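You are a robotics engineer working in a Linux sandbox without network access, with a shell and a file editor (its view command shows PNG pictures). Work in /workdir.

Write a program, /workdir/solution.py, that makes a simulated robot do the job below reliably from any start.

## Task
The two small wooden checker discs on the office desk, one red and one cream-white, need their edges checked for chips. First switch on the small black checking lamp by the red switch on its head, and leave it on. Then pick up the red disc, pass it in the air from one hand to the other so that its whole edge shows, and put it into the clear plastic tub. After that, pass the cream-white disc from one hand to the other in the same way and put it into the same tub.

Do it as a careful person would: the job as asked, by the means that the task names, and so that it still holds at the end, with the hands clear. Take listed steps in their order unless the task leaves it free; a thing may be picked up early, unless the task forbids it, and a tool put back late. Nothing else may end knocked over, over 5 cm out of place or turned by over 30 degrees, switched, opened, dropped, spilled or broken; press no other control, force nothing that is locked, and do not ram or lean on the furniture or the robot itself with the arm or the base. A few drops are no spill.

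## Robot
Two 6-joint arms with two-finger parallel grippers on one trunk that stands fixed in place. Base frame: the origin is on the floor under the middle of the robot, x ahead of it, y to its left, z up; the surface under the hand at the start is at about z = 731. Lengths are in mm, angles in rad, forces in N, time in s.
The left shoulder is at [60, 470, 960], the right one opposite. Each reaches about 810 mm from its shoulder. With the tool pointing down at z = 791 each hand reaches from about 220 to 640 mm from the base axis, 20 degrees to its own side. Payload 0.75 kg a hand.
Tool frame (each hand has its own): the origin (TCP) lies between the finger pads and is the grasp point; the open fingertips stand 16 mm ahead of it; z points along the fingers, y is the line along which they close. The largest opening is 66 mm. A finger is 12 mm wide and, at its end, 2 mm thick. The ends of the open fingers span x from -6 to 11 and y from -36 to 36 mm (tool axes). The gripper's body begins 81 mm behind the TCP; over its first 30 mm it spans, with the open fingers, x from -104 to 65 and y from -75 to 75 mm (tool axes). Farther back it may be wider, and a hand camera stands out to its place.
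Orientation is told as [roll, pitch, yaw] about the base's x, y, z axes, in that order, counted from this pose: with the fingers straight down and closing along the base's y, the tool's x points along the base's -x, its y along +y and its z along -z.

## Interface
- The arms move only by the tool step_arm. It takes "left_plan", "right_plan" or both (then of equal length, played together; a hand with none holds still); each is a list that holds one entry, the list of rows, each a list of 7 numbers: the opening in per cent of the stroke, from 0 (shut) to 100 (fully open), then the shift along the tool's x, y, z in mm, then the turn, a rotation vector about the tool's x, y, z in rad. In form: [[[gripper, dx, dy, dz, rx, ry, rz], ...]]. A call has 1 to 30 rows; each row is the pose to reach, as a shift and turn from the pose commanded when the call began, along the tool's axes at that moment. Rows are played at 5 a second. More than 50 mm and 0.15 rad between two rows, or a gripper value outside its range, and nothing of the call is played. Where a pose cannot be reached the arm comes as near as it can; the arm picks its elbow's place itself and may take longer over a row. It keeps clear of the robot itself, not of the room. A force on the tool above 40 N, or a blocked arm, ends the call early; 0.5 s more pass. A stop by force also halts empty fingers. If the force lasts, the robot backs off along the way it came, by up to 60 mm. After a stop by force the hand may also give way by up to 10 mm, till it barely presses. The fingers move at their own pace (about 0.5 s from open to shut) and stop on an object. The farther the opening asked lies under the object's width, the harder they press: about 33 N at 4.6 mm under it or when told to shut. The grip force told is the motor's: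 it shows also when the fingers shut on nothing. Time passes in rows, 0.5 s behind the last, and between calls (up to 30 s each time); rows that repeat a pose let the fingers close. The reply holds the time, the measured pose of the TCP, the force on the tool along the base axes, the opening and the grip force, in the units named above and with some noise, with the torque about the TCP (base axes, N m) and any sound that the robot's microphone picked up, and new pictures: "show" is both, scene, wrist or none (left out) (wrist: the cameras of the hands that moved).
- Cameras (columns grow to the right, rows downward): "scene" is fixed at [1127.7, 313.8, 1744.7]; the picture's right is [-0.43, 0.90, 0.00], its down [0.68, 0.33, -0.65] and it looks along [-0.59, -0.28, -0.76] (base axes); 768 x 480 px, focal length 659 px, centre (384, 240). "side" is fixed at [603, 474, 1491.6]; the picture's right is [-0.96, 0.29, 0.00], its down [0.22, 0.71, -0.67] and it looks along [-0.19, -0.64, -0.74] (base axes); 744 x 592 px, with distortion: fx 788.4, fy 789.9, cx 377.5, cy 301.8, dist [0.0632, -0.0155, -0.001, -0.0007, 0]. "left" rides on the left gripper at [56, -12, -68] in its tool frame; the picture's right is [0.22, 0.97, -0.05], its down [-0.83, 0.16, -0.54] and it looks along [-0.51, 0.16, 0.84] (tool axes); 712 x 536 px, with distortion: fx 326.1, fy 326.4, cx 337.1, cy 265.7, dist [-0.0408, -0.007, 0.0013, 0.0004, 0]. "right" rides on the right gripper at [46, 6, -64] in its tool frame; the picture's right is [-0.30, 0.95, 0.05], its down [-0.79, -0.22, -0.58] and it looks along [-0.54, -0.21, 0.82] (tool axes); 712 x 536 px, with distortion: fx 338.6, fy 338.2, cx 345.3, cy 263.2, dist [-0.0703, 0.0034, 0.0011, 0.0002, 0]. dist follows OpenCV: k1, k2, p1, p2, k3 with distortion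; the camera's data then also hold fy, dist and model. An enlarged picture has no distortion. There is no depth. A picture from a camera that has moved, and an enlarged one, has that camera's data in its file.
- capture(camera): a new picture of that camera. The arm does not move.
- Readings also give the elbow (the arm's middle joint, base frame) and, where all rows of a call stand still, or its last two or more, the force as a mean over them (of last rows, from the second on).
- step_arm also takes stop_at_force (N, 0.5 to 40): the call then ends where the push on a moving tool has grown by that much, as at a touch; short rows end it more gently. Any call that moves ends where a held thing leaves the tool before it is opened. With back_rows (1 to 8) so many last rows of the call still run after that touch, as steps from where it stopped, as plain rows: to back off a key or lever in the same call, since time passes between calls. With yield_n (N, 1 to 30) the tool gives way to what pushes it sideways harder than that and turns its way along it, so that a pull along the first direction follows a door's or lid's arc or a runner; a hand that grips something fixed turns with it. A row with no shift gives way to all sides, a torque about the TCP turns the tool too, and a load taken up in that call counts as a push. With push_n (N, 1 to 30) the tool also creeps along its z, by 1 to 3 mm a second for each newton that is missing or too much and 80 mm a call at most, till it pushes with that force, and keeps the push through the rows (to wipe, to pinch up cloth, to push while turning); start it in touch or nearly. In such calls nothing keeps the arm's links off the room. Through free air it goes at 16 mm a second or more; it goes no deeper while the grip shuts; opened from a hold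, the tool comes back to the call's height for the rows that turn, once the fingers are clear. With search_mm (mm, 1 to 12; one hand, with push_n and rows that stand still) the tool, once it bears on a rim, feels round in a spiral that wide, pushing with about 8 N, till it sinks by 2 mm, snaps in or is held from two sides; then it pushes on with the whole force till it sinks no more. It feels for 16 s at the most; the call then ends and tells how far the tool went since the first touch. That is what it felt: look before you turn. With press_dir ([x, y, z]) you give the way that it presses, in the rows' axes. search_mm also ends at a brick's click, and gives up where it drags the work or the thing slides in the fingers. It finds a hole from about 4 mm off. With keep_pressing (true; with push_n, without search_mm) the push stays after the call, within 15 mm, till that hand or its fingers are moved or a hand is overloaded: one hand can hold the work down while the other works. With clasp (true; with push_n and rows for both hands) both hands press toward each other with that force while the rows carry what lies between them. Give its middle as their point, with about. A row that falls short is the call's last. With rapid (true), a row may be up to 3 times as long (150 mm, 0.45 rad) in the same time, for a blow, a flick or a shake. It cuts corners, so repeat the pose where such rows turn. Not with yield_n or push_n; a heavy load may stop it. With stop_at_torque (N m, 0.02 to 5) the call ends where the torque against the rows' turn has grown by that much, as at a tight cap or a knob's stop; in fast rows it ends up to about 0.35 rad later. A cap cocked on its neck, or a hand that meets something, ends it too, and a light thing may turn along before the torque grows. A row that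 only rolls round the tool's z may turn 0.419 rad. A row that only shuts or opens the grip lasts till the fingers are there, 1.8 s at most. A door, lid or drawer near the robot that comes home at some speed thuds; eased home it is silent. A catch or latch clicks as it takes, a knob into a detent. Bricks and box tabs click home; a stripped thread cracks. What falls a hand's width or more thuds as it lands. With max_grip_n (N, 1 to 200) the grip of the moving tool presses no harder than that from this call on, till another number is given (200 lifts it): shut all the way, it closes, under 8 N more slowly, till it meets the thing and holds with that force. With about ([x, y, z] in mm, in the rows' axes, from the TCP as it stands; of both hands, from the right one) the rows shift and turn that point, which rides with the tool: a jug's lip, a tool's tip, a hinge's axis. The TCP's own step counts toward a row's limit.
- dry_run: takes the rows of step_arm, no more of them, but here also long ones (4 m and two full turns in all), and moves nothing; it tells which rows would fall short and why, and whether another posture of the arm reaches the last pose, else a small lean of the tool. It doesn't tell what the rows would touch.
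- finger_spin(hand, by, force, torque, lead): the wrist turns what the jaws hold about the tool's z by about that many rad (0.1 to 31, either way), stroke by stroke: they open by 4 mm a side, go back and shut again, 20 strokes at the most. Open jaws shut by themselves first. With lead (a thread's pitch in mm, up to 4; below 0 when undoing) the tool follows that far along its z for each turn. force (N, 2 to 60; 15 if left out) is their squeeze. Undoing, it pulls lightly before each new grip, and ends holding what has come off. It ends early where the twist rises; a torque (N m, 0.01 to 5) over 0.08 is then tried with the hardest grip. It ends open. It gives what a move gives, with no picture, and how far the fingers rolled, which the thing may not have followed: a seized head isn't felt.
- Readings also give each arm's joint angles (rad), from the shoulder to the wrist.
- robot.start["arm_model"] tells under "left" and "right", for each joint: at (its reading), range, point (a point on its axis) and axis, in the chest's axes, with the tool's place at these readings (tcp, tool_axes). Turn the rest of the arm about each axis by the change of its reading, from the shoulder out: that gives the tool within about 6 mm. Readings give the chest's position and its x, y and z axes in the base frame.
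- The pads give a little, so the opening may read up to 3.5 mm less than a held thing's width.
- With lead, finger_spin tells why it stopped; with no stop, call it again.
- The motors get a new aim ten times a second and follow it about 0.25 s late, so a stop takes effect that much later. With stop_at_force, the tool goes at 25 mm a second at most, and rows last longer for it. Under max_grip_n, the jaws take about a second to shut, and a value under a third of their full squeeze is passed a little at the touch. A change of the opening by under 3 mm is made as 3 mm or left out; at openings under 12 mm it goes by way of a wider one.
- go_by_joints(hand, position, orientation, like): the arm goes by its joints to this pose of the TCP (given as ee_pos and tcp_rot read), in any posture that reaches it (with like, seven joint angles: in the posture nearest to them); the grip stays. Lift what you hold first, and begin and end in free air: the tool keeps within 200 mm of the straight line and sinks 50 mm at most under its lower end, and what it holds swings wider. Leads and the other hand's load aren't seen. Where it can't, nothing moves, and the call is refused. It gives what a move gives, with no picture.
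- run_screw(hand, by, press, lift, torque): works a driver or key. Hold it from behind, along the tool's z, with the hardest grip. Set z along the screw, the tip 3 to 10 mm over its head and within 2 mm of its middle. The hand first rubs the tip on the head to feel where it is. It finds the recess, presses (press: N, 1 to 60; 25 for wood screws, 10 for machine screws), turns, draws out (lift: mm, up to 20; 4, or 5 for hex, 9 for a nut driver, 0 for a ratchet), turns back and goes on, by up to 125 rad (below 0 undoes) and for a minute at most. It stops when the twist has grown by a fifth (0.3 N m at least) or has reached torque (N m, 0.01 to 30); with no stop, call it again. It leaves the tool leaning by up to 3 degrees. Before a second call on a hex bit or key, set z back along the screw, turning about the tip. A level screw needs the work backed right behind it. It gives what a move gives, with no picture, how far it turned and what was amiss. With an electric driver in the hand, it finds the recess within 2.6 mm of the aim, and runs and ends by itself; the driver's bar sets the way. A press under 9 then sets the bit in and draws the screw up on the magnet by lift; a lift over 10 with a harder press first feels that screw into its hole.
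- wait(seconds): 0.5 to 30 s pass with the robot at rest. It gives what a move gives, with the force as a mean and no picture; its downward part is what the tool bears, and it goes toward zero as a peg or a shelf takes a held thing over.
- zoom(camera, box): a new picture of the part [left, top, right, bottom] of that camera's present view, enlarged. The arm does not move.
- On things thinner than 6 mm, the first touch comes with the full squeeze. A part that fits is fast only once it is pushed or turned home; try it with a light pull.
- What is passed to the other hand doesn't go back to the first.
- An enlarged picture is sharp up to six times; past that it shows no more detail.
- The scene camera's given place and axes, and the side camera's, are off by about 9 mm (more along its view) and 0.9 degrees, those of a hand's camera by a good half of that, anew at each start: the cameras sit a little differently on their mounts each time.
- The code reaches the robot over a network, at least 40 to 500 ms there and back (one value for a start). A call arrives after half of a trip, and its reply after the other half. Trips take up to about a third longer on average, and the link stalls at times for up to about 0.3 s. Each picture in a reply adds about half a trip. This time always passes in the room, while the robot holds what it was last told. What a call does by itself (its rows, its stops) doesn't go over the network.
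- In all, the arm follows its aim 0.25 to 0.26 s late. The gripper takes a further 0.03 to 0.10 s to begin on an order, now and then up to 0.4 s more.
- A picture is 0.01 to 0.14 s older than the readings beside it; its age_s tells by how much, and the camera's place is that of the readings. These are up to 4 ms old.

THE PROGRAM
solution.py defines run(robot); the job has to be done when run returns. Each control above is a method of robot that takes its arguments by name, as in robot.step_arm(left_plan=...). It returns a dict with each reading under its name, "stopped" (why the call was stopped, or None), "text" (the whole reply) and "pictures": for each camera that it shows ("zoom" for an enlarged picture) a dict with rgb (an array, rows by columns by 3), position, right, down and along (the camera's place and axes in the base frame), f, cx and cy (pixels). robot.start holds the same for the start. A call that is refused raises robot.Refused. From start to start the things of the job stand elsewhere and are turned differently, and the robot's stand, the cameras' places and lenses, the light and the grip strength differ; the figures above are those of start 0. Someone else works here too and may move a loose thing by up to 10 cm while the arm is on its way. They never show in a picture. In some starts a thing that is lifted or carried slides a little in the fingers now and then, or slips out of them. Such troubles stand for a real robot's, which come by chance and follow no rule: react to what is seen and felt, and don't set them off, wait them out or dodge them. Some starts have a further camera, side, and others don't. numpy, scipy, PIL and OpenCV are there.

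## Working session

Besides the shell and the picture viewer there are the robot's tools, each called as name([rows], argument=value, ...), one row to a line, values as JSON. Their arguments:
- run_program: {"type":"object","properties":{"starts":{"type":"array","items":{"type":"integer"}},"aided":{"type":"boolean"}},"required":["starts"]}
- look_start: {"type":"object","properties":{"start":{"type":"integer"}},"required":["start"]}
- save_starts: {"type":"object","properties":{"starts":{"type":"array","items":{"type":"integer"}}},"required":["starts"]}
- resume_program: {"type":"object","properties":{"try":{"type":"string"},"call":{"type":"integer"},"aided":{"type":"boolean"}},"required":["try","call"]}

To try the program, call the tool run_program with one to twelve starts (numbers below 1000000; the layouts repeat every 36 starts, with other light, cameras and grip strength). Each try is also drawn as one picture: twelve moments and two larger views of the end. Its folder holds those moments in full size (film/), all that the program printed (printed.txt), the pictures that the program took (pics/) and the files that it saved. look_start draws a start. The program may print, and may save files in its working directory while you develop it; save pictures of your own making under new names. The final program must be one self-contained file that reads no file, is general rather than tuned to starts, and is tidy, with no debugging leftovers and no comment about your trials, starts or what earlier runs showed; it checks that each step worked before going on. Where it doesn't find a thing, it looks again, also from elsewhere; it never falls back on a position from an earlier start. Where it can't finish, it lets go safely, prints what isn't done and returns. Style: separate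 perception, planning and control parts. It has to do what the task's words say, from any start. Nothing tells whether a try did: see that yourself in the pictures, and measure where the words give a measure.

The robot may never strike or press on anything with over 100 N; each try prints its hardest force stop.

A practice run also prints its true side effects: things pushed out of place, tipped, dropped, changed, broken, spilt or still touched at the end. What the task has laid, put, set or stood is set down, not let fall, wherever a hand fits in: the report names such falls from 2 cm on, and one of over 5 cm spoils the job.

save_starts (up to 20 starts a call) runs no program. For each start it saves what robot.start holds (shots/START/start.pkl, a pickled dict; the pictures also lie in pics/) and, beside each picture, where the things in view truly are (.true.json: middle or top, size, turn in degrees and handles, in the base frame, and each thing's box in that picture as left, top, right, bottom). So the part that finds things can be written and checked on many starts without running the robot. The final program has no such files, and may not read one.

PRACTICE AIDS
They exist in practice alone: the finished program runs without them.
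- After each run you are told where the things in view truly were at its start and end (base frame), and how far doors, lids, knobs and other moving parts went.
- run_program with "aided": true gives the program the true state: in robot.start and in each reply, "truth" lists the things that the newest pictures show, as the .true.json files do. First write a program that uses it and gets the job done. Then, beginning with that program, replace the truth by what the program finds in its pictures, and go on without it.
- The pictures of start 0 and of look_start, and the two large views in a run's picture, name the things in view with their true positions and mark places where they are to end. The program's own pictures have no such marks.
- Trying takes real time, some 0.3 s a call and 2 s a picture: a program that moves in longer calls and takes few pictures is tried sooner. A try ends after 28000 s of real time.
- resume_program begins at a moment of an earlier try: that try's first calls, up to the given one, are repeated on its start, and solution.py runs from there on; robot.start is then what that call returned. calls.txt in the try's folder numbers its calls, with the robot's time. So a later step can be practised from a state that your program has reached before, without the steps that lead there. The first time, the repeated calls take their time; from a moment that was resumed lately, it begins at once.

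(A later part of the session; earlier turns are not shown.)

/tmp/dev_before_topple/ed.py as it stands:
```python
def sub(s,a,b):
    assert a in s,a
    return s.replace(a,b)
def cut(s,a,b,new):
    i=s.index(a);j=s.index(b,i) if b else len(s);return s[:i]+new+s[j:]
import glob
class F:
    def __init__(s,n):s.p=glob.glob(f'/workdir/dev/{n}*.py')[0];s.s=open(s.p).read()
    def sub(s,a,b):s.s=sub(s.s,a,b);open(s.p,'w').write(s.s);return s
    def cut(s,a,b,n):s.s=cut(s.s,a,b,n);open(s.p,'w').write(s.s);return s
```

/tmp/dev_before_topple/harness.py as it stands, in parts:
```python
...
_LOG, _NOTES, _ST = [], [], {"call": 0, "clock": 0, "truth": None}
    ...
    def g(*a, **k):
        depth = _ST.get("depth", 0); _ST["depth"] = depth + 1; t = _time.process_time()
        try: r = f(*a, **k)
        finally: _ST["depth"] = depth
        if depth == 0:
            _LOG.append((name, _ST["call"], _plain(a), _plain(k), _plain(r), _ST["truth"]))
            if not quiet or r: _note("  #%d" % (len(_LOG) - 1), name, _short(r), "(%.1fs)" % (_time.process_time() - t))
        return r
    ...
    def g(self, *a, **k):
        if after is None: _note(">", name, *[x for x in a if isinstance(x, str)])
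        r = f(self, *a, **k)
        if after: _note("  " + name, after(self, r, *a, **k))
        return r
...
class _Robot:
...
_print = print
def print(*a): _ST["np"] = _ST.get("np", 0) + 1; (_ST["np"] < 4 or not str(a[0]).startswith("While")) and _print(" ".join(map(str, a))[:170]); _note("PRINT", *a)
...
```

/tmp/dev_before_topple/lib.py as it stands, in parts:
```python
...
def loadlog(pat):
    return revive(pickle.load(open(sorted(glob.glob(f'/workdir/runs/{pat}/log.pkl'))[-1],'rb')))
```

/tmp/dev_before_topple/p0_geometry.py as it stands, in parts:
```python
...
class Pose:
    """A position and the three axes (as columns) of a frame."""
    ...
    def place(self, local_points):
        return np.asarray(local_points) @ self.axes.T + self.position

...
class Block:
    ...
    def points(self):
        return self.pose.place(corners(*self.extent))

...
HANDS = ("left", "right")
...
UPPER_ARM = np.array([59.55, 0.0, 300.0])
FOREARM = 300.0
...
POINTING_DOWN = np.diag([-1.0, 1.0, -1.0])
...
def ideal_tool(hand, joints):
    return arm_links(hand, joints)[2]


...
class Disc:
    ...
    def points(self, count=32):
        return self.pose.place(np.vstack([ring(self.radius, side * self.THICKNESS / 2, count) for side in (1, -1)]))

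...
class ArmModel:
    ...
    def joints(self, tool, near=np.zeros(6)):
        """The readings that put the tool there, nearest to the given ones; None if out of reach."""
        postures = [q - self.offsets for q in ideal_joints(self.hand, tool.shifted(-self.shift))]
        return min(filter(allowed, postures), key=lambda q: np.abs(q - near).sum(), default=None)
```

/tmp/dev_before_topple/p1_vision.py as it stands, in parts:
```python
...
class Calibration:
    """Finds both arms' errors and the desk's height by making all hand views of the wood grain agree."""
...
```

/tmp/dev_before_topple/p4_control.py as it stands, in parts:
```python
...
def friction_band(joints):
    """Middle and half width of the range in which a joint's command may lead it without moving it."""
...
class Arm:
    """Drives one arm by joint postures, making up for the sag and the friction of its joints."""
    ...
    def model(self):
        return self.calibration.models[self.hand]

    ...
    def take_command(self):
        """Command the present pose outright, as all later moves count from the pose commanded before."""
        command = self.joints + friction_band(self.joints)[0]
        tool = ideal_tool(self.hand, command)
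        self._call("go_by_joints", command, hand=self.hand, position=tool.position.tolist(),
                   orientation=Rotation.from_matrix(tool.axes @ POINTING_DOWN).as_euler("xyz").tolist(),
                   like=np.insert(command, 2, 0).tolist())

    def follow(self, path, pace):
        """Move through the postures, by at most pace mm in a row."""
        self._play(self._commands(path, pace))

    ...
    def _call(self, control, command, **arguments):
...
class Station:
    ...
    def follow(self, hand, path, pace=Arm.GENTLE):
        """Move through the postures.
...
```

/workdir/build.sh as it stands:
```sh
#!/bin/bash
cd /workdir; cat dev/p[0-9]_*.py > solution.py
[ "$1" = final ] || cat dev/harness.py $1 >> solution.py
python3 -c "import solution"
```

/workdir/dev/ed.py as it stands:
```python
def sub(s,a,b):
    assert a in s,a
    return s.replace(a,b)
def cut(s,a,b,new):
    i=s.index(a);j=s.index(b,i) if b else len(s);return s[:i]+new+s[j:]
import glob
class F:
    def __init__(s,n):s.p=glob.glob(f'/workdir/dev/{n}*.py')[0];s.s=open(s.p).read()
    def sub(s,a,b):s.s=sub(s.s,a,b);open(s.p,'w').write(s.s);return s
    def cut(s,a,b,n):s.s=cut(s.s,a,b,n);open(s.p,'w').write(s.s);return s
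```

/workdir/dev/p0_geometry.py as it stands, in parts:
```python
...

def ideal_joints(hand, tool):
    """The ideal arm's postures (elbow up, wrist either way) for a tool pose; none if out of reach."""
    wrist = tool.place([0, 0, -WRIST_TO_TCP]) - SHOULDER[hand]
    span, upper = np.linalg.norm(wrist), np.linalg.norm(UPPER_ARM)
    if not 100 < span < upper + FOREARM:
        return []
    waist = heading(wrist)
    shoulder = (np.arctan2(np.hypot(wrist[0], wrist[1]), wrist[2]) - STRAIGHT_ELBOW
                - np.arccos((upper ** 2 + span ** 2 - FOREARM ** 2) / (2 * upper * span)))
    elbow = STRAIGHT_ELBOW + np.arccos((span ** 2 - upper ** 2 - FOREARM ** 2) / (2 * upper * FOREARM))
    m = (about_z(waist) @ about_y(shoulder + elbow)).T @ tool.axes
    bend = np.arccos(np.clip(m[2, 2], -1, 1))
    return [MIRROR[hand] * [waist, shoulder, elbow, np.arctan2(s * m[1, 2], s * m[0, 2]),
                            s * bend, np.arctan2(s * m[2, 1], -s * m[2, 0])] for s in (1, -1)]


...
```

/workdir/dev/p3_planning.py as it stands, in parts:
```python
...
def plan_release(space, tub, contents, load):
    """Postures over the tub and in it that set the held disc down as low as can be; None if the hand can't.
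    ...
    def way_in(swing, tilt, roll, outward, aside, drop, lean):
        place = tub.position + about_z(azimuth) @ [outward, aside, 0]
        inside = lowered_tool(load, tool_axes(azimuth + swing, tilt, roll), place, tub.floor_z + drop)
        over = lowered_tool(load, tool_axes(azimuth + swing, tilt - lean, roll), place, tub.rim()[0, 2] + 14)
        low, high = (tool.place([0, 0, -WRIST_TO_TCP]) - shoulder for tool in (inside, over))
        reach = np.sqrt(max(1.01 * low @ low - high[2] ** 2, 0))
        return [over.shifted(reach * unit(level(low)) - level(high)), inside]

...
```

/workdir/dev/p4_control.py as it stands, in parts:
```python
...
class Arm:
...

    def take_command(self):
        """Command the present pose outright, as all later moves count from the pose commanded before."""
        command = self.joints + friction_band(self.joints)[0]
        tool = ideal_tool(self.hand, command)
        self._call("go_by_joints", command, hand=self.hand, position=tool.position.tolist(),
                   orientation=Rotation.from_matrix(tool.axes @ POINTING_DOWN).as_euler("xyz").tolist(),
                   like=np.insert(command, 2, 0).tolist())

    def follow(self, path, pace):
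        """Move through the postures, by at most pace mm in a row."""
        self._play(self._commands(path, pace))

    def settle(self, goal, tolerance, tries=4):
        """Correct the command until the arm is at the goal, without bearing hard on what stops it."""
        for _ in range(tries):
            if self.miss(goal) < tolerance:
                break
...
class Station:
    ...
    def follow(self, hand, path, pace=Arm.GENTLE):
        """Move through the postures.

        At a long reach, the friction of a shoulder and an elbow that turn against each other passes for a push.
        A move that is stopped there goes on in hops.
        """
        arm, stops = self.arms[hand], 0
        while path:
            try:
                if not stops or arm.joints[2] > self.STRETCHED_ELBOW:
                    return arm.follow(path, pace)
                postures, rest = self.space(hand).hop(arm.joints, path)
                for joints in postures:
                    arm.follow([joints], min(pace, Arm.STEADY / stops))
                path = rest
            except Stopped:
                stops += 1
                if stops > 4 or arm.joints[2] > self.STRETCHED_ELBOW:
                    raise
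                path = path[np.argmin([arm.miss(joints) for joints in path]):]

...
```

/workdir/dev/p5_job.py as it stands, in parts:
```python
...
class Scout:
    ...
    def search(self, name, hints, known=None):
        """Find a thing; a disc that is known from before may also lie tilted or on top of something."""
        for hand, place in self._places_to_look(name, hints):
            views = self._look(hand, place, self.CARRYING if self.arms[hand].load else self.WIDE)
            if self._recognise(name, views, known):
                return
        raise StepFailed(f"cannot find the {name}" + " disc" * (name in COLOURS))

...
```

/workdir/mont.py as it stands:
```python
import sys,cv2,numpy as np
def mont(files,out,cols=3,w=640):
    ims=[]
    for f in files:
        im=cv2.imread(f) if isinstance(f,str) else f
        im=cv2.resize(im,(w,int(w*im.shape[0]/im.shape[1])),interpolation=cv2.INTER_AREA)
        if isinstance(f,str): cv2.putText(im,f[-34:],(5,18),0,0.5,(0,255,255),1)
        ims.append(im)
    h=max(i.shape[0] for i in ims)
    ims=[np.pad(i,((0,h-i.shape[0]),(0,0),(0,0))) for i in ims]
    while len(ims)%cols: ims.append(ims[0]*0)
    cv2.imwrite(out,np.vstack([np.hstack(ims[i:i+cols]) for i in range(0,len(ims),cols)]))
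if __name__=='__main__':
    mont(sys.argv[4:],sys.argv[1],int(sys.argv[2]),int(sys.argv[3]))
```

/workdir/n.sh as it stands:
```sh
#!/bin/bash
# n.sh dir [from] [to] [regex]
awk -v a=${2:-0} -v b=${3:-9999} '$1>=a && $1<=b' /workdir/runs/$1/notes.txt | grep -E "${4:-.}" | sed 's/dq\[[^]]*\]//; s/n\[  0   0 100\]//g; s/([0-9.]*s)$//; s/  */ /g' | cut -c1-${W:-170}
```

```bash
cd /workdir && cat > dev/x6.py <<'EOF'

def run(robot):
    robot = _Robot(robot)
    arm = Arm(robot, "left", Calibration({h: Pose(np.zeros(3)) for h in HANDS}))
    arm.opening = 0
    arm.take_command()
    up = np.array([0, -0.12, 0, 0, 0, 0])
    over, inside = np.array([0.31, 1.169, 0.449, 0.071, 0.866, -0.028]) + up, np.array([0.31, 1.21, 0.517, 0.071, 0.799, -0.029]) + up
    def byj(goal):
        middle, half = friction_band(goal)
        command = goal + middle + np.sign(goal - arm.joints) * half
        tool = ideal_tool("left", command)
        arm._call("go_by_joints", command, hand="left", position=tool.position.tolist(), orientation=Rotation.from_matrix(tool.axes @ POINTING_DOWN).as_euler("xyz").tolist(), like=np.insert(command, 2, 0).tolist())
    near = np.array([0.31, 0.55, 1.35, 0.0, 0.7, 0])
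    for name, f in (("joints", byj), ("rows", lambda g: arm.follow([g], 7 if abs(g[2] - arm.joints[2]) < 0.3 else 18))):
        for tag, goal in (("over", over), ("in", inside), ("over", over), ("in", inside), ("over", over), ("in", inside), ("over", over), ("near", near), ("over", over)):
            t = _ST["clock"]
            try: f(goal); s = ""
            except StepFailed as e: s = str(e)[:70]
            _print(name, tag, "%.1fs" % (_ST["clock"] - t), np.round(1000 * (arm.joints - goal))[1:3], _ST["left"], s)
EOF
./build.sh dev/x6.py
```

```text
(no output)
```

resume_program(try="runs/030_start57605", call=129)

```text
start 57605: the program ran to its end; ended at 386 s after 19 calls; force stops 6, the hardest at 43 N; side effects: checker is still touched; picture: runs/031_start57605/film.png
truly, at the start (base frame, mm): bill lamp switch middle [602.0, -99.0, 878.0], turned to -25.0 degrees (shut -25.0, open 25.0); checker middle [294.0, -341.0, 737.0], turned 25.0 degrees; clear deli tub middle [744.0, 235.0, 767.0], turned -65.0 degrees; checker middle [490.0, -145.0, 737.0], turned -83.0 degrees; fire extinguisher middle [327.0, -948.0, 1311.0], turned -136.0 degrees; top right spares cabinet drawer middle [584.0, -673.0, 980.0], slid to 0.0 (shut 0.0, open 125.0); second right spares cabinet drawer middle [584.0, -673.0, 907.0], slid to 0.0 (shut 0.0, open 125.0); third right spares cabinet drawer middle [584.0, -673.0, 834.0], slid to 0.0 (shut 0.0, open 125.0); top third spares cabinet drawer middle [653.0, -606.0, 980.0], slid to 0.0 (shut 0.0, open 125.0); second third spares cabinet drawer middle [653.0, -606.0, 907.0], slid to 0.0 (shut 0.0, open 125.0); bottom right spares cabinet drawer middle [584.0, -673.0, 761.0], slid to 0.0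 (shut 0.0, open 125.0)
truly, at the end (base frame, mm): bill lamp switch middle [602.0, -99.0, 890.0], turned to 25.0 degrees (shut -25.0, open 25.0); checker middle [744.0, 238.0, 752.0], turned -14.0 degrees; clear deli tub middle [744.0, 235.0, 767.0], turned -65.0 degrees; checker middle [756.0, 230.0, 922.0], turned -19.0 degrees; desk phone zero key middle [841.0, 114.0, 770.0], slid to -0.0 (shut 0.0, open 2.0); desk phone nine key middle [836.0, 86.0, 776.0], slid to -0.0 (shut 0.0, open 2.0); handset middle [941.0, 142.0, 798.0], turned -144.0 degrees; desk phone middle [894.0, 100.0, 775.0], turned -144.0 degrees; calculator middle [948.0, 334.0, 742.0], turned -131.0 degrees; rubber foot middle [570.0, -659.0, 897.0], turned 75.0 degrees; top right spares cabinet drawer middle [584.0, -673.0, 980.0], slid to 0.0 (shut 0.0, open 125.0); hole punch lever middle [1071.0, 497.0, 790.0], turned to -0.0 degrees (shut 0.0, open 16.0)
truly, parts that move: bill lamp switch turns from -25 (shut) to 25 (open) degrees: -25 at the start, -25 to 25 on the way, 25 at the end; top right spares cabinet drawer slides from 0 (shut) to 125 (open) mm: 0 at the start, 0 to 0 on the way, 0 at the end; second right spares cabinet drawer slides from 0 (shut) to 125 (open) mm: 0 at the start, 0 to 0 on the way, 0 at the end; third right spares cabinet drawer slides from 0 (shut) to 125 (open) mm: 0 at the start, 0 to 0 on the way, 0 at the end; top third spares cabinet drawer slides from 0 (shut) to 125 (open) mm: 0 at the start, 0 to 0 on the way, 0 at the end; second third spares cabinet drawer slides from 0 (shut) to 125 (open) mm: 0 at the start, 0 to 0 on the way, 0 at the end; bottom right spares cabinet drawer slides from 0 (shut) to 125 (open) mm: 0 at the start, 0 to 0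 on the way, 0 at the end; top office desk drawer slides from 0 (shut) to 525 (open) mm: 0 at the start, 0 to 0 on the way, 0 at the end
joints over 1.4s [66. -7.] [-16   4   1] stopped (left hand): the force on the tool passed its limit at 43 N (t
joints in 1.7s [-0. -8.] [-28  10  -2] stopped (left hand): the force on the tool passed its limit at 40 N (t
joints over 1.2s [ 3. -5.] [-2  1 -8] 
joints in 1.1s [-5.  6.] [ 6 -2  4] 
joints over 1.2s [  8. -17.] [-2  0 -8] 
joints in 1.1s [-6.  8.] [ 7 -2  5] 
joints over 1.1s [-8. 16.] [-2  1 -8] 
joints near 2.1s [ 2. -2.] [22 -8 -2] 
joints over 2.1s [-5. 14.] [-31  10  -2] 
rows over 1.6s [ 3. -7.] [-25   8  -1] 
rows in 3.0s [-1.  9.] [10 -3  5] 
rows over 3.1s [-4. -3.] [24 -8 -2] 
rows in 3.0s [-6. 22.] [11 -4  5] 
rows over 3.1s [-3. -5.] [26 -8 -2] 
rows in 3.0s [ 1. 21.] [-4  1  1] 
rows over 3.3s [-5. -1.] [ 38 -11   2] 
rows near 3.7s [-0.  2.] [22 -7 -1] 
rows over 3.7s [-3.  6.] [-32  10  -3]
```

```bash
cd /workdir && rm -rf /tmp/dev_030 && cp -r dev /tmp/dev_030 && python3 - <<'EOF'
exec(open('dev/ed.py').read())
F('p4').cut('    def take_command(self):','    def follow(self, path, pace):','''    def take_command(self):
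        """Command the present pose outright, as all later moves count from the pose commanded before."""
        self.turn_joints(self.joints)

    def turn_joints(self, goal):
        """Go to a posture by the joints, bit by bit; near a straight elbow that is more exact than going by rows."""
        way = goal - self.joints
        for joints in np.linspace(self.joints, goal, 2 + int(np.abs(way * self.LEVERAGE).max() / 60))[1:]:
            middle, half_width = friction_band(joints)
            command = joints + middle + np.sign(way) * half_width
            tool = ideal_tool(self.hand, command)
            self._call("go_by_joints", command, hand=self.hand, position=tool.position.tolist(),
                       orientation=Rotation.from_matrix(tool.axes @ POINTING_DOWN).as_euler("xyz").tolist(),
                       like=np.insert(command, 2, 0).tolist())

''').sub('''                    arm.follow([joints], min(pace, Arm.STEADY / stops))
''','''                    arm.turn_joints(joints)
''')
F('p0').sub('''def ideal_joints(hand, tool):''','''def elbow_bend(span):
    """How far from straight the elbow is when the wrist is this far from the shoulder."""
    upper = np.linalg.norm(UPPER_ARM)
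    return np.arccos(np.clip((span ** 2 - upper ** 2 - FOREARM ** 2) / (2 * upper * FOREARM), -1, 1))


def ideal_joints(hand, tool):''').sub('''STRAIGHT_ELBOW + np.arccos((span ** 2 - upper ** 2 - FOREARM ** 2) / (2 * upper * FOREARM))''','''STRAIGHT_ELBOW + elbow_bend(span)''')
F('p3').sub('''        reach = np.sqrt(max(1.01 * low @ low - high[2] ** 2, 0))
''','''        span = np.linalg.norm(low) + 4 * np.sin(elbow_bend(np.linalg.norm(low)))
        reach = np.sqrt(max(span ** 2 - high[2] ** 2, 0))
''')
EOF
./build.sh; cat > /tmp/s3.py <<'EOF'
exec(open('dev/lib.py').read())
np.set_printoptions(precision=3)
for r in ('030_start57605','030_start46831','030_start72014','030_start64816'):
  for name,call,a,k,res,_ in loadlog(r):
    if name=='plan_release':
        new=np.array(plan_release(*a));res=np.array(res);sp,tub,_,load=a
        z=lambda q:(sp.model.tool(q).place(load.points())[:,2].min()-tub.floor_z)
        print(r,'old',res[1,2].round(2),(res[1]-res[0])[1:3],round(z(res[1]),1),'new',new[1,2].round(2),(new[1]-new[0])[1:3],round(z(new[1]),1))
EOF
python3 /tmp/s3.py
```

```text
030_start57605 old 0.61 [0.053 0.049] 29.2 new 0.52 [0.061 0.027] 27.5
030_start57605 old 0.52 [0.041 0.068] 28.1 new 0.69 [0.119 0.026] 14.3
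030_start57605 old 0.53 [0.038 0.065] 28.6 new 0.53 [0.045 0.027] 27.9
030_start46831 old 0.95 [0.103 0.026] 7.1 new 0.94 [0.105 0.025] 7.3
030_start46831 old 0.99 [0.111 0.024] 10.5 new 0.94 [0.104 0.025] 11.9
030_start72014 old 1.94 [0.157 0.008] 7.1 new 1.97 [0.152 0.017] 7.3
030_start72014 old 1.94 [0.158 0.008] 13.0 new 1.97 [0.157 0.017] 12.8
030_start64816 old 0.54 [0.034 0.065] 26.7 new 0.54 [0.055 0.027] 26.8
030_start64816 old 0.54 [0.047 0.064] 24.9 new 0.54 [0.068 0.027] 25.2
```

run_program(starts=[57605,46831,82805,86433,90005,93634])

```text
start 57605: the program ran to its end; ended at 356 s after 159 calls; force stops 5, the hardest at 48 N; side effects: none; picture: runs/032_start57605/film.png
truly, at the start (base frame, mm): bill lamp switch middle [602.0, -99.0, 878.0], turned to -25.0 degrees (shut -25.0, open 25.0); checker middle [294.0, -341.0, 737.0], turned 25.0 degrees; clear deli tub middle [744.0, 235.0, 767.0], turned -65.0 degrees; checker middle [490.0, -145.0, 737.0], turned -83.0 degrees; fire extinguisher middle [327.0, -948.0, 1311.0], turned -136.0 degrees; top right spares cabinet drawer middle [584.0, -673.0, 980.0], slid to 0.0 (shut 0.0, open 125.0); second right spares cabinet drawer middle [584.0, -673.0, 907.0], slid to 0.0 (shut 0.0, open 125.0); third right spares cabinet drawer middle [584.0, -673.0, 834.0], slid to 0.0 (shut 0.0, open 125.0); top third spares cabinet drawer middle [653.0, -606.0, 980.0], slid to 0.0 (shut 0.0, open 125.0); second third spares cabinet drawer middle [653.0, -606.0, 907.0], slid to 0.0 (shut 0.0, open 125.0); bottom right spares cabinet drawer middle [584.0, -673.0, 761.0], slid to 0.0 (shut 0.0, open 125.0)
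truly, at the end (base frame, mm): bill lamp switch middle [602.0, -99.0, 890.0], turned to 25.0 degrees (shut -25.0, open 25.0); checker middle [730.0, 239.0, 752.0], turned 163.0 degrees; clear deli tub middle [745.0, 235.0, 767.0], turned -65.0 degrees; checker middle [767.0, 243.0, 741.0], turned 116.0 degrees; rubber foot middle [570.0, -659.0, 897.0], turned 75.0 degrees; top right spares cabinet drawer middle [584.0, -673.0, 980.0], slid to 0.0 (shut 0.0, open 125.0)
truly, parts that move: bill lamp switch turns from -25 (shut) to 25 (open) degrees: -25 at the start, -25 to 25 on the way, 25 at the end; top right spares cabinet drawer slides from 0 (shut) to 125 (open) mm: 0 at the start, 0 to 0 on the way, 0 at the end; second right spares cabinet drawer slides from 0 (shut) to 125 (open) mm: 0 at the start, 0 to 0 on the way, 0 at the end; third right spares cabinet drawer slides from 0 (shut) to 125 (open) mm: 0 at the start, 0 to 0 on the way, 0 at the end; top third spares cabinet drawer slides from 0 (shut) to 125 (open) mm: 0 at the start, 0 to 0 on the way, 0 at the end; second third spares cabinet drawer slides from 0 (shut) to 125 (open) mm: 0 at the start, 0 to 0 on the way, 0 at the end; bottom right spares cabinet drawer slides from 0 (shut) to 125 (open) mm: 0 at the start, 0 to 0 on the way, 0 at the end; top office desk drawer slides from 0 (shut) to 525 (open) mm: 0 at the start, 0 to 0 on the way, 0 at the end
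The lamp is on and both discs are in the tub.
calls 159 clock 355.3

start 46831: the program ran to its end; ended at 339 s after 170 calls; force stops 4, the hardest at 40 N; side effects: none; picture: runs/032_start46831/film.png
truly, at the start (base frame, mm): bill lamp switch middle [597.0, -29.0, 873.0], turned to -25.0 degrees (shut -25.0, open 25.0); checker middle [416.0, -87.0, 732.0], turned 140.0 degrees; clear deli tub middle [602.0, 218.0, 762.0], turned -30.0 degrees; checker middle [474.0, -214.0, 732.0], turned 79.0 degrees; top office desk drawer middle [428.0, -298.0, 596.0], slid to 0.0 (shut 0.0, open 525.0)
truly, at the end (base frame, mm): bill lamp switch middle [597.0, -29.0, 885.0], turned to 25.0 degrees (shut -25.0, open 25.0); checker middle [600.0, 211.0, 748.0], turned 8.0 degrees; clear deli tub middle [602.0, 218.0, 762.0], turned -30.0 degrees; checker middle [628.0, 233.0, 748.0], turned -55.0 degrees; spare knob middle [681.0, -491.0, 970.0], turned -139.0 degrees; top right spares cabinet drawer middle [635.0, -603.0, 975.0], slid to 0.0 (shut 0.0, open 125.0); rubber foot middle [619.0, -590.0, 893.0], turned -99.0 degrees
truly, parts that move: bill lamp switch turns from -25 (shut) to 25 (open) degrees: -25 at the start, -25 to 25 on the way, 25 at the end; top office desk drawer slides from 0 (shut) to 525 (open) mm: 0 at the start, 0 to 0 on the way, 0 at the end; second left spares cabinet drawer slides from 0 (shut) to 125 (open) mm: 0 at the start, 0 to 0 on the way, 0 at the end; second third spares cabinet drawer slides from 0 (shut) to 125 (open) mm: 0 at the start, 0 to 0 on the way, 0 at the end; third second spares cabinet drawer slides from 0 (shut) to 125 (open) mm: 0 at the start, 0 to 0 on the way, 0 at the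 end; third left spares cabinet drawer slides from 0 (shut) to 125 (open) mm: 0 at the start, 0 to 0 on the way, 0 at the end; third third spares cabinet drawer slides from 0 (shut) to 125 (open) mm: 0 at the start, 0 to 0 on the way, 0 at the end; second right spares cabinet drawer slides from 0 (shut) to 125 (open) mm: 0 at the start, 0 to 0 on the way, 0 at the end
The lamp is on and both discs are in the tub.
calls 170 clock 339.1

start 82805: the program ran to its end; ended at 286 s after 129 calls; force stops 3, the hardest at 40 N; side effects: none; picture: runs/032_start82805/film.png
truly, at the start (base frame, mm): bill lamp switch middle [602.0, -99.0, 878.0], turned to -25.0 degrees (shut -25.0, open 25.0); checker middle [294.0, -341.0, 737.0], turned 25.0 degrees; clear deli tub middle [744.0, 235.0, 767.0], turned -65.0 degrees; checker middle [490.0, -145.0, 737.0], turned -83.0 degrees
truly, at the end (base frame, mm): bill lamp switch middle [602.0, -99.0, 890.0], turned to 25.0 degrees (shut -25.0, open 25.0); checker middle [740.0, 248.0, 741.0], turned 6.0 degrees; clear deli tub middle [744.0, 235.0, 767.0], turned -65.0 degrees; checker middle [727.0, 220.0, 741.0], turned 77.0 degrees; rubber foot middle [570.0, -659.0, 897.0], turned 75.0 degrees; top right spares cabinet drawer middle [584.0, -673.0, 980.0], slid to 0.0 (shut 0.0, open 125.0); top third spares cabinet drawer middle [653.0, -606.0, 980.0], slid to 0.0 (shut 0.0, open 125.0)
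truly, parts that move: bill lamp switch turns from -25 (shut) to 25 (open) degrees: -25 at the start, -25 to 25 on the way, 25 at the end; top office desk drawer slides from 0 (shut) to 525 (open) mm: 0 at the start, 0 to 0 on the way, 0 at the end; top second spares cabinet drawer slides from 0 (shut) to 125 (open) mm: 0 at the start, 0 to 0 on the way, 0 at the end; top third spares cabinet drawer slides from 0 (shut) to 125 (open) mm: 0 at the start, 0 to 0 on the way, 0 at the end; second second spares cabinet drawer slides from 0 (shut) to 125 (open) mm: 0 at the start, 0 to 0 on the way, 0 at the end; second third spares cabinet drawer slides from 0 (shut) to 125 (open) mm: 0 at the start, 0 to 0 on the way, 0 at the end; top left spares cabinet drawer slides from 0 (shut) to 125 (open) mm: 0 at the start, 0 to 0 on the way, 0 at the end; second left spares cabinet drawer slides from 0 (shut) to 125 (open) mm: 0 at the start, 0 to 0 on the way, 0 at the end
The lamp is on and both discs are in the tub.
calls 129 clock 286.4

start 86433: the program ran to its end; ended at 294 s after 124 calls; force stops 0; side effects: none; picture: runs/032_start86433/film.png
truly, at the start (base frame, mm): bill lamp switch middle [599.0, -85.0, 875.0], turned to -25.0 degrees (shut -25.0, open 25.0); checker middle [319.0, -143.0, 733.0], turned -161.0 degrees; clear deli tub middle [742.0, 239.0, 762.0], turned 171.0 degrees; checker middle [537.0, -180.0, 733.0], turned -161.0 degrees
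truly, at the end (base frame, mm): bill lamp switch middle [599.0, -85.0, 887.0], turned to 25.0 degrees (shut -25.0, open 25.0); checker middle [723.0, 232.0, 748.0], turned -26.0 degrees; clear deli tub middle [748.0, 239.0, 762.0], turned 170.0 degrees; checker middle [742.0, 241.0, 748.0], turned -20.0 degrees; top right spares cabinet drawer middle [546.0, -658.0, 977.0], slid to 0.0 (shut 0.0, open 125.0); rubber foot middle [533.0, -643.0, 894.0], turned -108.0 degrees; top third spares cabinet drawer middle [620.0, -594.0, 977.0], slid to 0.0 (shut 0.0, open 125.0); second right spares cabinet drawer middle [546.0, -658.0, 904.0], slid to 0.0 (shut 0.0, open 125.0); second third spares cabinet drawer middle [620.0, -594.0, 904.0], slid to 0.0 (shut 0.0, open 125.0); rubber foot middle [562.0, -675.0, 894.0], turned 10.0 degrees; third right spares cabinet drawer middle [546.0, -658.0, 831.0], slid to 0.0 (shut 0.0, open 125.0)
truly, parts that move: bill lamp switch turns from -25 (shut) to 25 (open) degrees: -25 at the start, -25 to 25 on the way, 25 at the end; top office desk drawer slides from 0 (shut) to 525 (open) mm: 0 at the start, 0 to 0 on the way, 0 at the end; top second spares cabinet drawer slides from 0 (shut) to 125 (open) mm: 0 at the start, 0 to 0 on the way, 0 at the end; second second spares cabinet drawer slides from 0 (shut) to 125 (open) mm: 0 at the start, 0 to 0 on the way, 0 at the end; top left spares cabinet drawer slides from 0 (shut) to 125 (open) mm: 0 at the start, 0 to 0 on the way, 0 at the end; top third spares cabinet drawer slides from 0 (shut) to 125 (open) mm: 0 at the start, 0 to 0 on the way, 0 at the end; second left spares cabinet drawer slides from 0 (shut) to 125 (open) mm: 0 at the start, 0 to 0 on the way, 0 at the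 end; second third spares cabinet drawer slides from 0 (shut) to 125 (open) mm: 0 at the start, 0 to 0 on the way, 0 at the end
The lamp is on and both discs are in the tub.
calls 124 clock 293.7

start 90005: the program ran to its end; ended at 293 s after 139 calls; force stops 3, the hardest at 40 N; side effects: none; picture: runs/032_start90005/film.png
truly, at the start (base frame, mm): bill lamp switch middle [602.0, -98.0, 878.0], turned to -25.0 degrees (shut -25.0, open 25.0); checker middle [294.0, -341.0, 737.0], turned 25.0 degrees; clear deli tub middle [744.0, 235.0, 767.0], turned -65.0 degrees; checker middle [490.0, -145.0, 737.0], turned -83.0 degrees
truly, at the end (base frame, mm): bill lamp switch middle [602.0, -98.0, 890.0], turned to 25.0 degrees (shut -25.0, open 25.0); checker middle [767.0, 227.0, 752.0], turned 170.0 degrees; clear deli tub middle [742.0, 235.0, 767.0], turned -65.0 degrees; checker middle [726.0, 251.0, 741.0], turned -100.0 degrees; top right spares cabinet drawer middle [584.0, -673.0, 980.0], slid to 0.0 (shut 0.0, open 125.0); rubber foot middle [570.0, -659.0, 897.0], turned 75.0 degrees; top third spares cabinet drawer middle [653.0, -605.0, 980.0], slid to 0.0 (shut 0.0, open 125.0)
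truly, parts that move: bill lamp switch turns from -25 (shut) to 25 (open) degrees: -25 at the start, -25 to 25 on the way, 25 at the end; top office desk drawer slides from 0 (shut) to 525 (open) mm: 0 at the start, 0 to 0 on the way, 0 at the end; top second spares cabinet drawer slides from 0 (shut) to 125 (open) mm: 0 at the start, 0 to 0 on the way, 0 at the end; top third spares cabinet drawer slides from 0 (shut) to 125 (open) mm: 0 at the start, 0 to 0 on the way, 0 at the end; second second spares cabinet drawer slides from 0 (shut) to 125 (open) mm: 0 at the start, 0 to 0 on the way, 0 at the end; second third spares cabinet drawer slides from 0 (shut) to 125 (open) mm: 0 at the start, 0 to 0 on the way, 0 at the end; top left spares cabinet drawer slides from 0 (shut) to 125 (open) mm: 0 at the start, 0 to 0 on the way, 0 at the end; second left spares cabinet drawer slides from 0 (shut) to 125 (open) mm: 0 at the start, 0 to 0 on the way, 0 at the end
The lamp is on and both discs are in the tub.
calls 139 clock 292.8

start 93634: the program ran to its end; ended at 287 s after 114 calls; force stops 0; side effects: none; picture: runs/032_start93634/film.png
truly, at the start (base frame, mm): bill lamp switch middle [635.0, -21.0, 875.0], turned to -25.0 degrees (shut -25.0, open 25.0); checker middle [416.0, -309.0, 733.0], turned 38.0 degrees; clear deli tub middle [670.0, 226.0, 763.0], turned -110.0 degrees; checker middle [379.0, -102.0, 733.0], turned -50.0 degrees; top office desk drawer middle [463.0, -288.0, 598.0], slid to 0.0 (shut 0.0, open 525.0); spare knob middle [697.0, -485.0, 971.0], turned -174.0 degrees
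truly, at the end (base frame, mm): bill lamp switch middle [635.0, -21.0, 886.0], turned to 25.0 degrees (shut -25.0, open 25.0); checker middle [675.0, 220.0, 737.0], turned -146.0 degrees; clear deli tub middle [670.0, 226.0, 763.0], turned -110.0 degrees; checker middle [695.0, 226.0, 745.0], turned 58.0 degrees; spare knob middle [697.0, -485.0, 971.0], turned -174.0 degrees
truly, parts that move: bill lamp switch turns from -25 (shut) to 25 (open) degrees: -25 at the start, -25 to 25 on the way, 25 at the end; top office desk drawer slides from 0 (shut) to 525 (open) mm: 0 at the start, 0 to 0 on the way, 0 at the end; top third spares cabinet drawer slides from 0 (shut) to 125 (open) mm: 0 at the start, 0 to 0 on the way, 0 at the end; top second spares cabinet drawer slides from 0 (shut) to 125 (open) mm: 0 at the start, 0 to 0 on the way, 0 at the end; second third spares cabinet drawer slides from 0 (shut) to 125 (open) mm: 0 at the start, 0 to 0 on the way, 0 at the end; second second spares cabinet drawer slides from 0 (shut) to 125 (open) mm: 0 at the start, 0 to 0 on the way, 0 at the end; top right spares cabinet drawer slides from 0 (shut) to 125 (open) mm: 0 at the start, 0 to 0 on the way, 0 at the end; second right spares cabinet drawer slides from 0 (shut) to 125 (open) mm: 0 at the start, 0 to 0 on the way, 0 at the end
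The lamp is on and both discs are in the tub.
calls 114 clock 286.7
```

```bash
cd /workdir && for r in 57605 46831 82805 90005; do echo == $r; grep -B1 -A1 -E "stopped" runs/032_start$r/notes.txt | sed 's/: the force on the tool passed its limit//; s/(the readings.*//; s/dq\[[^]]*\]//' | tr -s ' ' | cut -c1-120; done; python3 dev/scan.py '032*'; cat dev/scan.py | head -40
```

```text
== 57605
 52 124.0 settle right miss 1.7 d[ 1.4 -0.3 0.9] tip[ 295.2 -337.9 4.4] F[ 7 -5 15]
 53 125.1 !! stopped in row 1 (right hand) at 48 N 
 55 128.2 set_opening right 0.0 -> 29.7
--
 79 203.5 follow left miss 2.9 d[-1.7 0.6 -2.3] tip[737.2 240.3 46.2] F[-12 5 3]
 80 204.7 !! stopped in row 1 (left hand) at 40 N 
 82 207.7 set_opening left 17.0 -> 17.2
--
 83 210.9 > _look left
 84 212.4 !! stopped in row 4 (left hand) at 40 N 
103 236.1 follow left miss 1.4 d[-1.2 0.8 -0.3] tip[584.8 273.6 200.5] F[ 25 -10 3]
--
131 313.8 follow left miss 1.0 d[-0.7 -0.6 0. ] tip[761.3 230.2 94.5] F[-34 10 2]
132 317.1 !! stopped in row 11 (left hand) at 40 N 
136 322.9 set_opening left 17.0 -> 17.2
--
137 326.0 > _look left
138 327.5 !! stopped in row 3 (left hand) at 40 N 
157 350.5 follow left miss 1.4 d[-0.9 0.8 0.7] tip[584.3 273.9 201.5] F[ 24 -11 3]
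== 46831
 80 189.7 follow left miss 1.5 d[ 1.4 -0.2 0.5] tip[577.8 282.1 161.2] F[-7 2 0]
 82 192.0 !! stopped in row 3 (left hand) at 40 N 
 89 198.8 #61 fit_tub 1.00 tub [603.5 215.3 724.9] s1.075 (0.0s)
--
 89 198.8 #64 plan_grasp q[ 30 37 106 4 15 -1] (0.1s)
 90 200.5 !! stopped in row 3 (left hand) at 40 N 
108 220.1 follow left miss 1.3 d[-0.2 -0.1 -1.2] tip[280.4 363.3 303.8] F[10 -7 8]
--
142 309.1 follow left miss 1.6 d[-0.3 0.9 1.3] tip[575.4 283.1 162. ] F[-28 9 -4]
144 311.3 !! stopped in row 3 (left hand) at 40 N 
151 317.9 #75 fit_tub 1.00 tub [603.7 215.6 724.9] s1.075 (0.0s)
--
151 317.9 > clear_away left
152 319.6 !! stopped in row 3 (left hand) at 40 N 
170 339.1 follow left miss 1.8 d[-0.1 -0.8 -1.6] tip[280.4 362.6 303.5] F[10 -7 8]
== 82805
 78 169.7 follow left miss 2.3 d[-2.1 -0.4 -0.9] tip[737.2 240.2 45.2] F[-26 8 4]
 79 170.6 !! stopped in row 2 (left hand) at 40 N 
 81 173.0 set_opening left 17.0 -> 17.3
--
117 268.2 follow left miss 6.0 d[-3. 1.1 -5.1] tip[736.9 241.4 39.8] F[13 -4 4]
118 269.3 !! stopped in row 3 (left hand) at 40 N 
120 271.6 set_opening left 17.0 -> 17.3
121 273.6 !! stopped in row 8 (left hand) at 40 N 
124 276.2 > trace white
== 90005
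 77 176.8 follow left miss 2.0 d[-1.9 0. -0.4] tip[735.6 240.5 46.4] F[-24 7 6]
 78 177.8 !! stopped in row 2 (left hand) at 40 N 
 80 180.2 set_opening left 17.0 -> 17.3
--
 81 183.1 > _look left
 82 184.5 !! stopped in row 4 (left hand) at 40 N 
 97 198.6 follow left miss 1.7 d[-1.5 0.7 -0.3] tip[588.5 263.2 193.2] F[ 27 -11 3]
--
127 271.8 #74 fit_tub 1.00 tub [738.5 240.3 734.4] s1.034 (0.0s)
128 273.5 !! stopped in row 4 (left hand) at 40 N 
132 278.9 follow left miss 5.5 d[-3.8 -0.1 -3.9] tip[731. 239.5 43.8] F[-30 9 5]
032_start46831 lamp@32 moved 8; lamp@34 moved 8; slide@124 3.1
032_start57605 lamp@44 moved 6; slide@77 3.2
032_start82805 red@24 low 0.70; slide@113 7.6
032_start86433 lamp@33 moved 7; lamp@35 moved 6; slide@75 3.5; slide@115 3.5
032_start90005 slide@73 2.8; slide@127 4.5
032_start93634 lamp@30 moved 7; lamp@32 moved 7; slide@72 2.5
import glob,re,sys,numpy as np
for d in sorted(sum((glob.glob('/workdir/runs/'+p) for p in sys.argv[1:]),[])):
    last={};out=[];held=None
    for l in open(d+'/notes.txt'):
        if '> shove' in l: out.append('shove')
        if '> reach_round' in l: last['go']=1
        if '> trace' in l: last['go']=0;held=None
        m=re.search(r'(fit_resting_disc|find_discs_like|fit_tub|fit_lamp) \[?([\d.]+) (red|white|tub|lamp) \[([^]]*)\]',l)
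        if m and (m[1]!='find_discs_like' or last.get('go')):
            p=np.array(m[4].split(),float)
            if m[3] in last and np.linalg.norm(p-last[m[3]])>5: out.append('%s@%s moved %.0f'%(m[3],l.split()[0],np.linalg.norm(p-last[m[3]])))
            if float(m[2])<0.75: out.append('%s@%s low %s'%(m[3],l.split()[0],m[2]))
            last[m[3]]=p
        m=re.search(r'fit_held_disc ([-\d.]+) (red|white) \[([^]]*)\] r[\d.]+ n\[([^]]*)\]',l)
        if m:
            p=np.array(m[3].split(),float);k=abs(int(m[4].split()[1]))>70
            if held and held[0]==k and np.linalg.norm(p-held[1])>2.5: out.append('slide@%s %.1f'%(l.split()[0],np.linalg.norm(p-held[1])))
            if float(m[1])<0.8: out.append('held@%s low %s'%(l.split()[0],m[1]))
            held=(k,p)
        if '> search' in l and 'tub' not in l: out.append('search '+l.split()[-1]+'@'+l.split()[0])
    if out:print(d.split('/')[-1],'; '.join(out[:7]))
```

```bash
cd /workdir && grep -E "^ *(4[6-9]|5[0-7]) " runs/032_start57605/notes.txt | tr -s ' ' | cut -c1-170; grep -E "^ *(4[6-9]|5[0-7]) " runs/030_start57605/notes.txt | grep -E "follow|settle|opening" | tr -s ' ' | cut -c1-170; grep -h "survey #" runs/032_start57605/notes.txt;  cat > /tmp/s4.py <<'EOF'
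import glob,re,numpy as np
rows=[]
for d in sorted(glob.glob('/workdir/runs/02[2-8]*')+glob.glob('/workdir/runs/03*')):
    try:L=open(d+'/notes.txt').read().split('\n')
    except: continue
    for i,l in enumerate(L):
        if re.search(r'set_opening \w+ 0.0 -> (2[7-9]|3\d)',l):
            prev=[x for x in L[max(0,i-5):i] if ' miss ' in x]
            if not prev: continue
            m=re.search(r' d\[([^]]*)\].*tip\[([^]]*)\] F\[([^]]*)\]',prev[-1])
            rows.append((np.array(m[3].split(),float)[2],np.array(m[1].split(),float)[2],np.array(m[2].split(),float)[2],'follow' in prev[-1],'stopped' in L[i-1],d.split('/')[-1]))
rows.sort(reverse=True)
print(len(rows));[print(*r) for r in rows[:14]];print(np.percentile([r[0] for r in rows],[0,25,50,75,100]),sum(r[3] for r in rows),sum(r[4] for r in rows))
EOF
python3 /tmp/s4.py; grep -h -o -E "\((left|right) hand\): the force on the tool passed its limit at [0-9]+" runs/0[23]*/notes.txt | sort | uniq -c
```

```text
 46 108.7 #49 fit_lamp 0.96 lamp [ 611.9 -107.1 884.5] f131.9 a27.3 (0.0s)
 46 108.7 > attempt passing the red disc over and into the tub
 46 108.7 > move_disc red
 46 108.7 > pick_up red right
 46 108.7 > reach_round red right
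 46 108.7 #50 plan_grasp q[ 8 26 135 44 41 -148] (0.1s)
 48 117.3 follow right miss 2.4 d[ 1.1 -2. 0.7] dq[-5.6 -3.7 -0.5 -5.9 0.1 -3.5] tip[ 304.5 -358. 38.9] F[-12 -1 4]
 48 117.3 > recheck_disc right red
 49 118.4 #51 find_discs_like [1.00 red [ 294.8 -339.4 738. ] r15.6 n[ 0 0 100]] (0.0s)
 49 118.4 #52 plan_grasp q[ 8 26 134 44 41 -148] (0.1s)
 50 121.5 follow right miss 2.0 d[ 1.4 -0.7 1.1] dq[-4.9 -4.7 2.2 5.5 -1.5 -4.6] tip[ 295.2 -338.3 4.6] F[6 0 5]
 52 124.0 settle right miss 1.7 d[ 1.4 -0.3 0.9] dq[-1.2 -2.2 -3.4 -5.3 2.8 0.5] tip[ 295.2 -337.9 4.4] F[ 7 -5 15]
 53 125.1 !! stopped in row 1 (right hand): the force on the tool passed its limit at 48 N (the readings are from after the stop); the commanded pose is now the measured 
 55 128.2 set_opening right 0.0 -> 29.7
 56 130.9 follow right miss 1.8 d[ 1.4 -0.6 1. ] dq[-0.3 -5.2 -0.6 -3.6 -2.3 1.4] tip[ 296.6 -346.3 63.1] F[ -4 0 -10]
 56 130.9 > pass_over red right
 56 130.9 #53 plan_handover [ 18 43 90 -113 -68 53] [ 50 42 82 -74 -20 -23] (0.0s)
 48 120.7 follow right miss 2.0 d[ 1. -1.4 1.1] dq[-3.5 -4.9 -0.5 -5.2 1. -1.8] tip[ 304.3 -356.6 39.3] F[-8 -1 5]
 50 124.9 follow right miss 1.7 d[ 1.1 -0.5 1.2] dq[-2.4 -3.6 -1.7 -4. 3.1 4.7] tip[ 294.8 -337.5 4.7] F[5 0 5]
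 51 126.2 settle right miss 0.7 d[0.4 0.6 0. ] dq[ 1.5 -0.5 0.4 4.1 -2.1 -0.4] tip[ 294.2 -336.4 3.6] F[ 6 -2 5]
 52 128.2 set_opening right 0.0 -> 29.7
 53 130.9 follow right miss 2.9 d[ 2.2 -0.9 1.5] dq[-3.6 -6.5 -0.5 -0.2 -2.2 -6.7] tip[ 300. -343.6 63. ] F[ -3 0 -10]
 55 141.2 follow right miss 1.8 d[ 0.6 -1.6 -0.3] dq[-2.8 -1.6 2. -2.9 2.5 -2. ] tip[ 450.6 -119.2 85.1] F[-14 -5 6]
 56 145.9 follow left miss 1.1 d[-0.3 0.8 0.7] dq[-0.2 -4.7 5.9 -0.1 -1.7 -3.6] tip[449.7 -56.8 121.7] F[-15 14 4]
 24  51.2   survey #8 {'left': 606, 'right': 476} desk 733.5
142
15.0 0.9 4.4 False True 032_start57605
14.0 0.8 4.0 False False 028_start32432
12.0 0.4 4.0 False False 032_start82805
11.0 0.5 3.7 False False 032_start57605
10.0 0.9 4.1 False False 030_start46831
10.0 0.6 4.5 False False 022_start36010
10.0 -0.1 2.3 False False 028_start21626
9.0 0.6 4.5 False False 030_start79209
9.0 0.3 4.2 False False 026_start612015
9.0 -0.2 3.8 False False 030_start61215
9.0 -0.2 3.4 False False 025_start21
8.0 0.6 5.1 False False 026_start250214
8.0 0.4 4.0 False False 024_start16
8.0 0.4 3.6 False False 023_start14403
[-12.   4.   6.   7.  15.] 12 1
     88 (left hand): the force on the tool passed its limit at 40
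      1 (right hand): the force on the tool passed its limit at 48
```

```bash
cd /workdir && cat >> /tmp/s4.py <<'EOF'
print('eased');[print(*r) for r in rows if r[3]]
print(np.histogram([r[1] for r in rows if not r[3]],[-3,-1,-.5,0,.3,.6,1.0]))
EOF
python3 /tmp/s4.py | sed -n '/eased/,$p'; W=150 ./n.sh 030_start54035 96 116 'held|opening|plan_rel|fit_tub'
```

```text
eased
4.0 0.2 4.7 True False 023_start10802
-2.0 1.2 5.4 True False 032_start93634
-4.0 0.0 3.8 True False 028_start21626
-5.0 -0.7 3.8 True False 023_start18004
-9.0 0.9 4.3 True False 028_start36034
-10.0 2.2 6.4 True False 023_start14403
-10.0 1.8 6.7 True False 032_start46831
-10.0 -1.7 3.9 True False 022_start10802
-11.0 2.3 6.6 True False 024_start28808
-11.0 1.8 4.8 True False 023_start10802
-11.0 -0.2 4.3 True False 030_start54035
-12.0 1.2 5.9 True False 024_start16
(array([ 3, 11, 29, 27, 28, 32]), array([-3. , -1. , -0.5,  0. ,  0.3,  0.6,  1. ]))
 98 220.9 #69 fit_held_disc 0.99 white [ 4.6 -0.1 14.7] r17.5 n[-50 1 -87] 
102 226.9 set_opening left 0.0 -> 7.8
103 228.6 set_opening right 52.9 -> 53.0
106 232.8 #70 fit_held_disc 0.98 white [ 2.4 -0.1 12.4] r17.5 n[ 0 -100 -1] 
107 238.7 #71 plan_release q[ 31 69 29 10 59 -12] 
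110 253.2 #73 fit_held_disc 0.92 white [ 4.7 0.2 24.1] r17.5 n[ 1 -100 -1] 
110 253.2 #74 fit_tub 1.00 tub [627.2 100.8 735.3] s1.008 
110 253.2 #75 plan_release q[ 30 64 39 14 53 -21] 
112 262.9 #77 fit_held_disc 1.00 white [ 4.5 0.2 24.6] r17.5 n[ 1 -100 -2] 
112 262.9 #78 fit_tub 1.00 tub [627.5 100.6 735.3] s1.007 
115 270.0 set_opening left 17.0 -> 17.0
```

```bash
cd /workdir && grep -h "stopped" runs/0[23]*/notes.txt | grep -v PRINT | sed -E 's/^ *[0-9]+ +[0-9.]+ //; s/row [0-9]+/row N/' | sort | uniq -c | cut -c1-420; grep -E "^ *(7[7-9]|8[0-3]|11[6-9]|12[0-4]) " runs/032_start82805/notes.txt | tr -s ' ' | cut -c1-150
```

```text
      1 !! stopped (left hand): the force on the tool passed its limit at 40 N (the readings are from after the stop); the commanded pose is now the measured one | 
     82 !! stopped in row N (left hand): the force on the tool passed its limit at 40 N (the readings are from after the stop); the commanded pose is now the measured one | 
      1 !! stopped in row N (left hand): the held thing left the tool; the commanded pose is now the measured one | 
      1 !! stopped in row N (right hand): the force on the tool passed its limit at 48 N (the readings are from after the stop); the commanded pose is now the measured one | 
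 77 166.9 follow left miss 1.5 d[-1. 0.7 -0.7] dq[ 0.6 -14.3 31.5 -4.4 -18.2 1.2] tip[743.3 239.6 96.4] F[-35 11 0]
 78 169.7 follow left miss 2.3 d[-2.1 -0.4 -0.9] dq[ 0.5 -12.6 27.4 4.9 -12. -2.4] tip[737.2 240.2 45.2] F[-26 8 4]
 79 170.6 !! stopped in row 2 (left hand): the force on the tool passed its limit at 40 N (the readings are from after the stop); the commanded pose i
 81 173.0 set_opening left 17.0 -> 17.3
 82 175.8 follow left miss 4.4 d[1. 0.4 4.2] dq[ 0.7 -3.9 -4. -7.5 2.7 6.1] tip[745.3 239.3 101.3] F[ 31 -10 -4]
 82 175.8 > trace red
 82 175.8 > look_into_tub left
 82 175.8 > _look left
 83 178.8 follow left miss 2.6 d[ 1. -0. 2.2] dq[ 0.2 -2.3 -2.6 -1.3 -1.5 -5.1] tip[617. 331.7 190.1] F[-10 1 1]
116 265.2 follow left miss 0.9 d[-0.6 0.3 -0.5] dq[-0.7 -1.3 2.6 2.9 2. 0.6] tip[760.1 233.7 101.4] F[-35 10 1]
117 268.2 follow left miss 6.0 d[-3. 1.1 -5.1] dq[-0. -1.7 15.7 -0.1 -0.9 0.2] tip[736.9 241.4 39.8] F[13 -4 4]
118 269.3 !! stopped in row 3 (left hand): the force on the tool passed its limit at 40 N (the readings are from after the stop); the commanded pose i
120 271.6 set_opening left 17.0 -> 17.3
121 273.6 !! stopped in row 8 (left hand): the force on the tool passed its limit at 40 N (the readings are from after the stop); the commanded pose i
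124 276.2 > trace white
124 276.2 > look_into_tub left
124 276.2 > _look left
```

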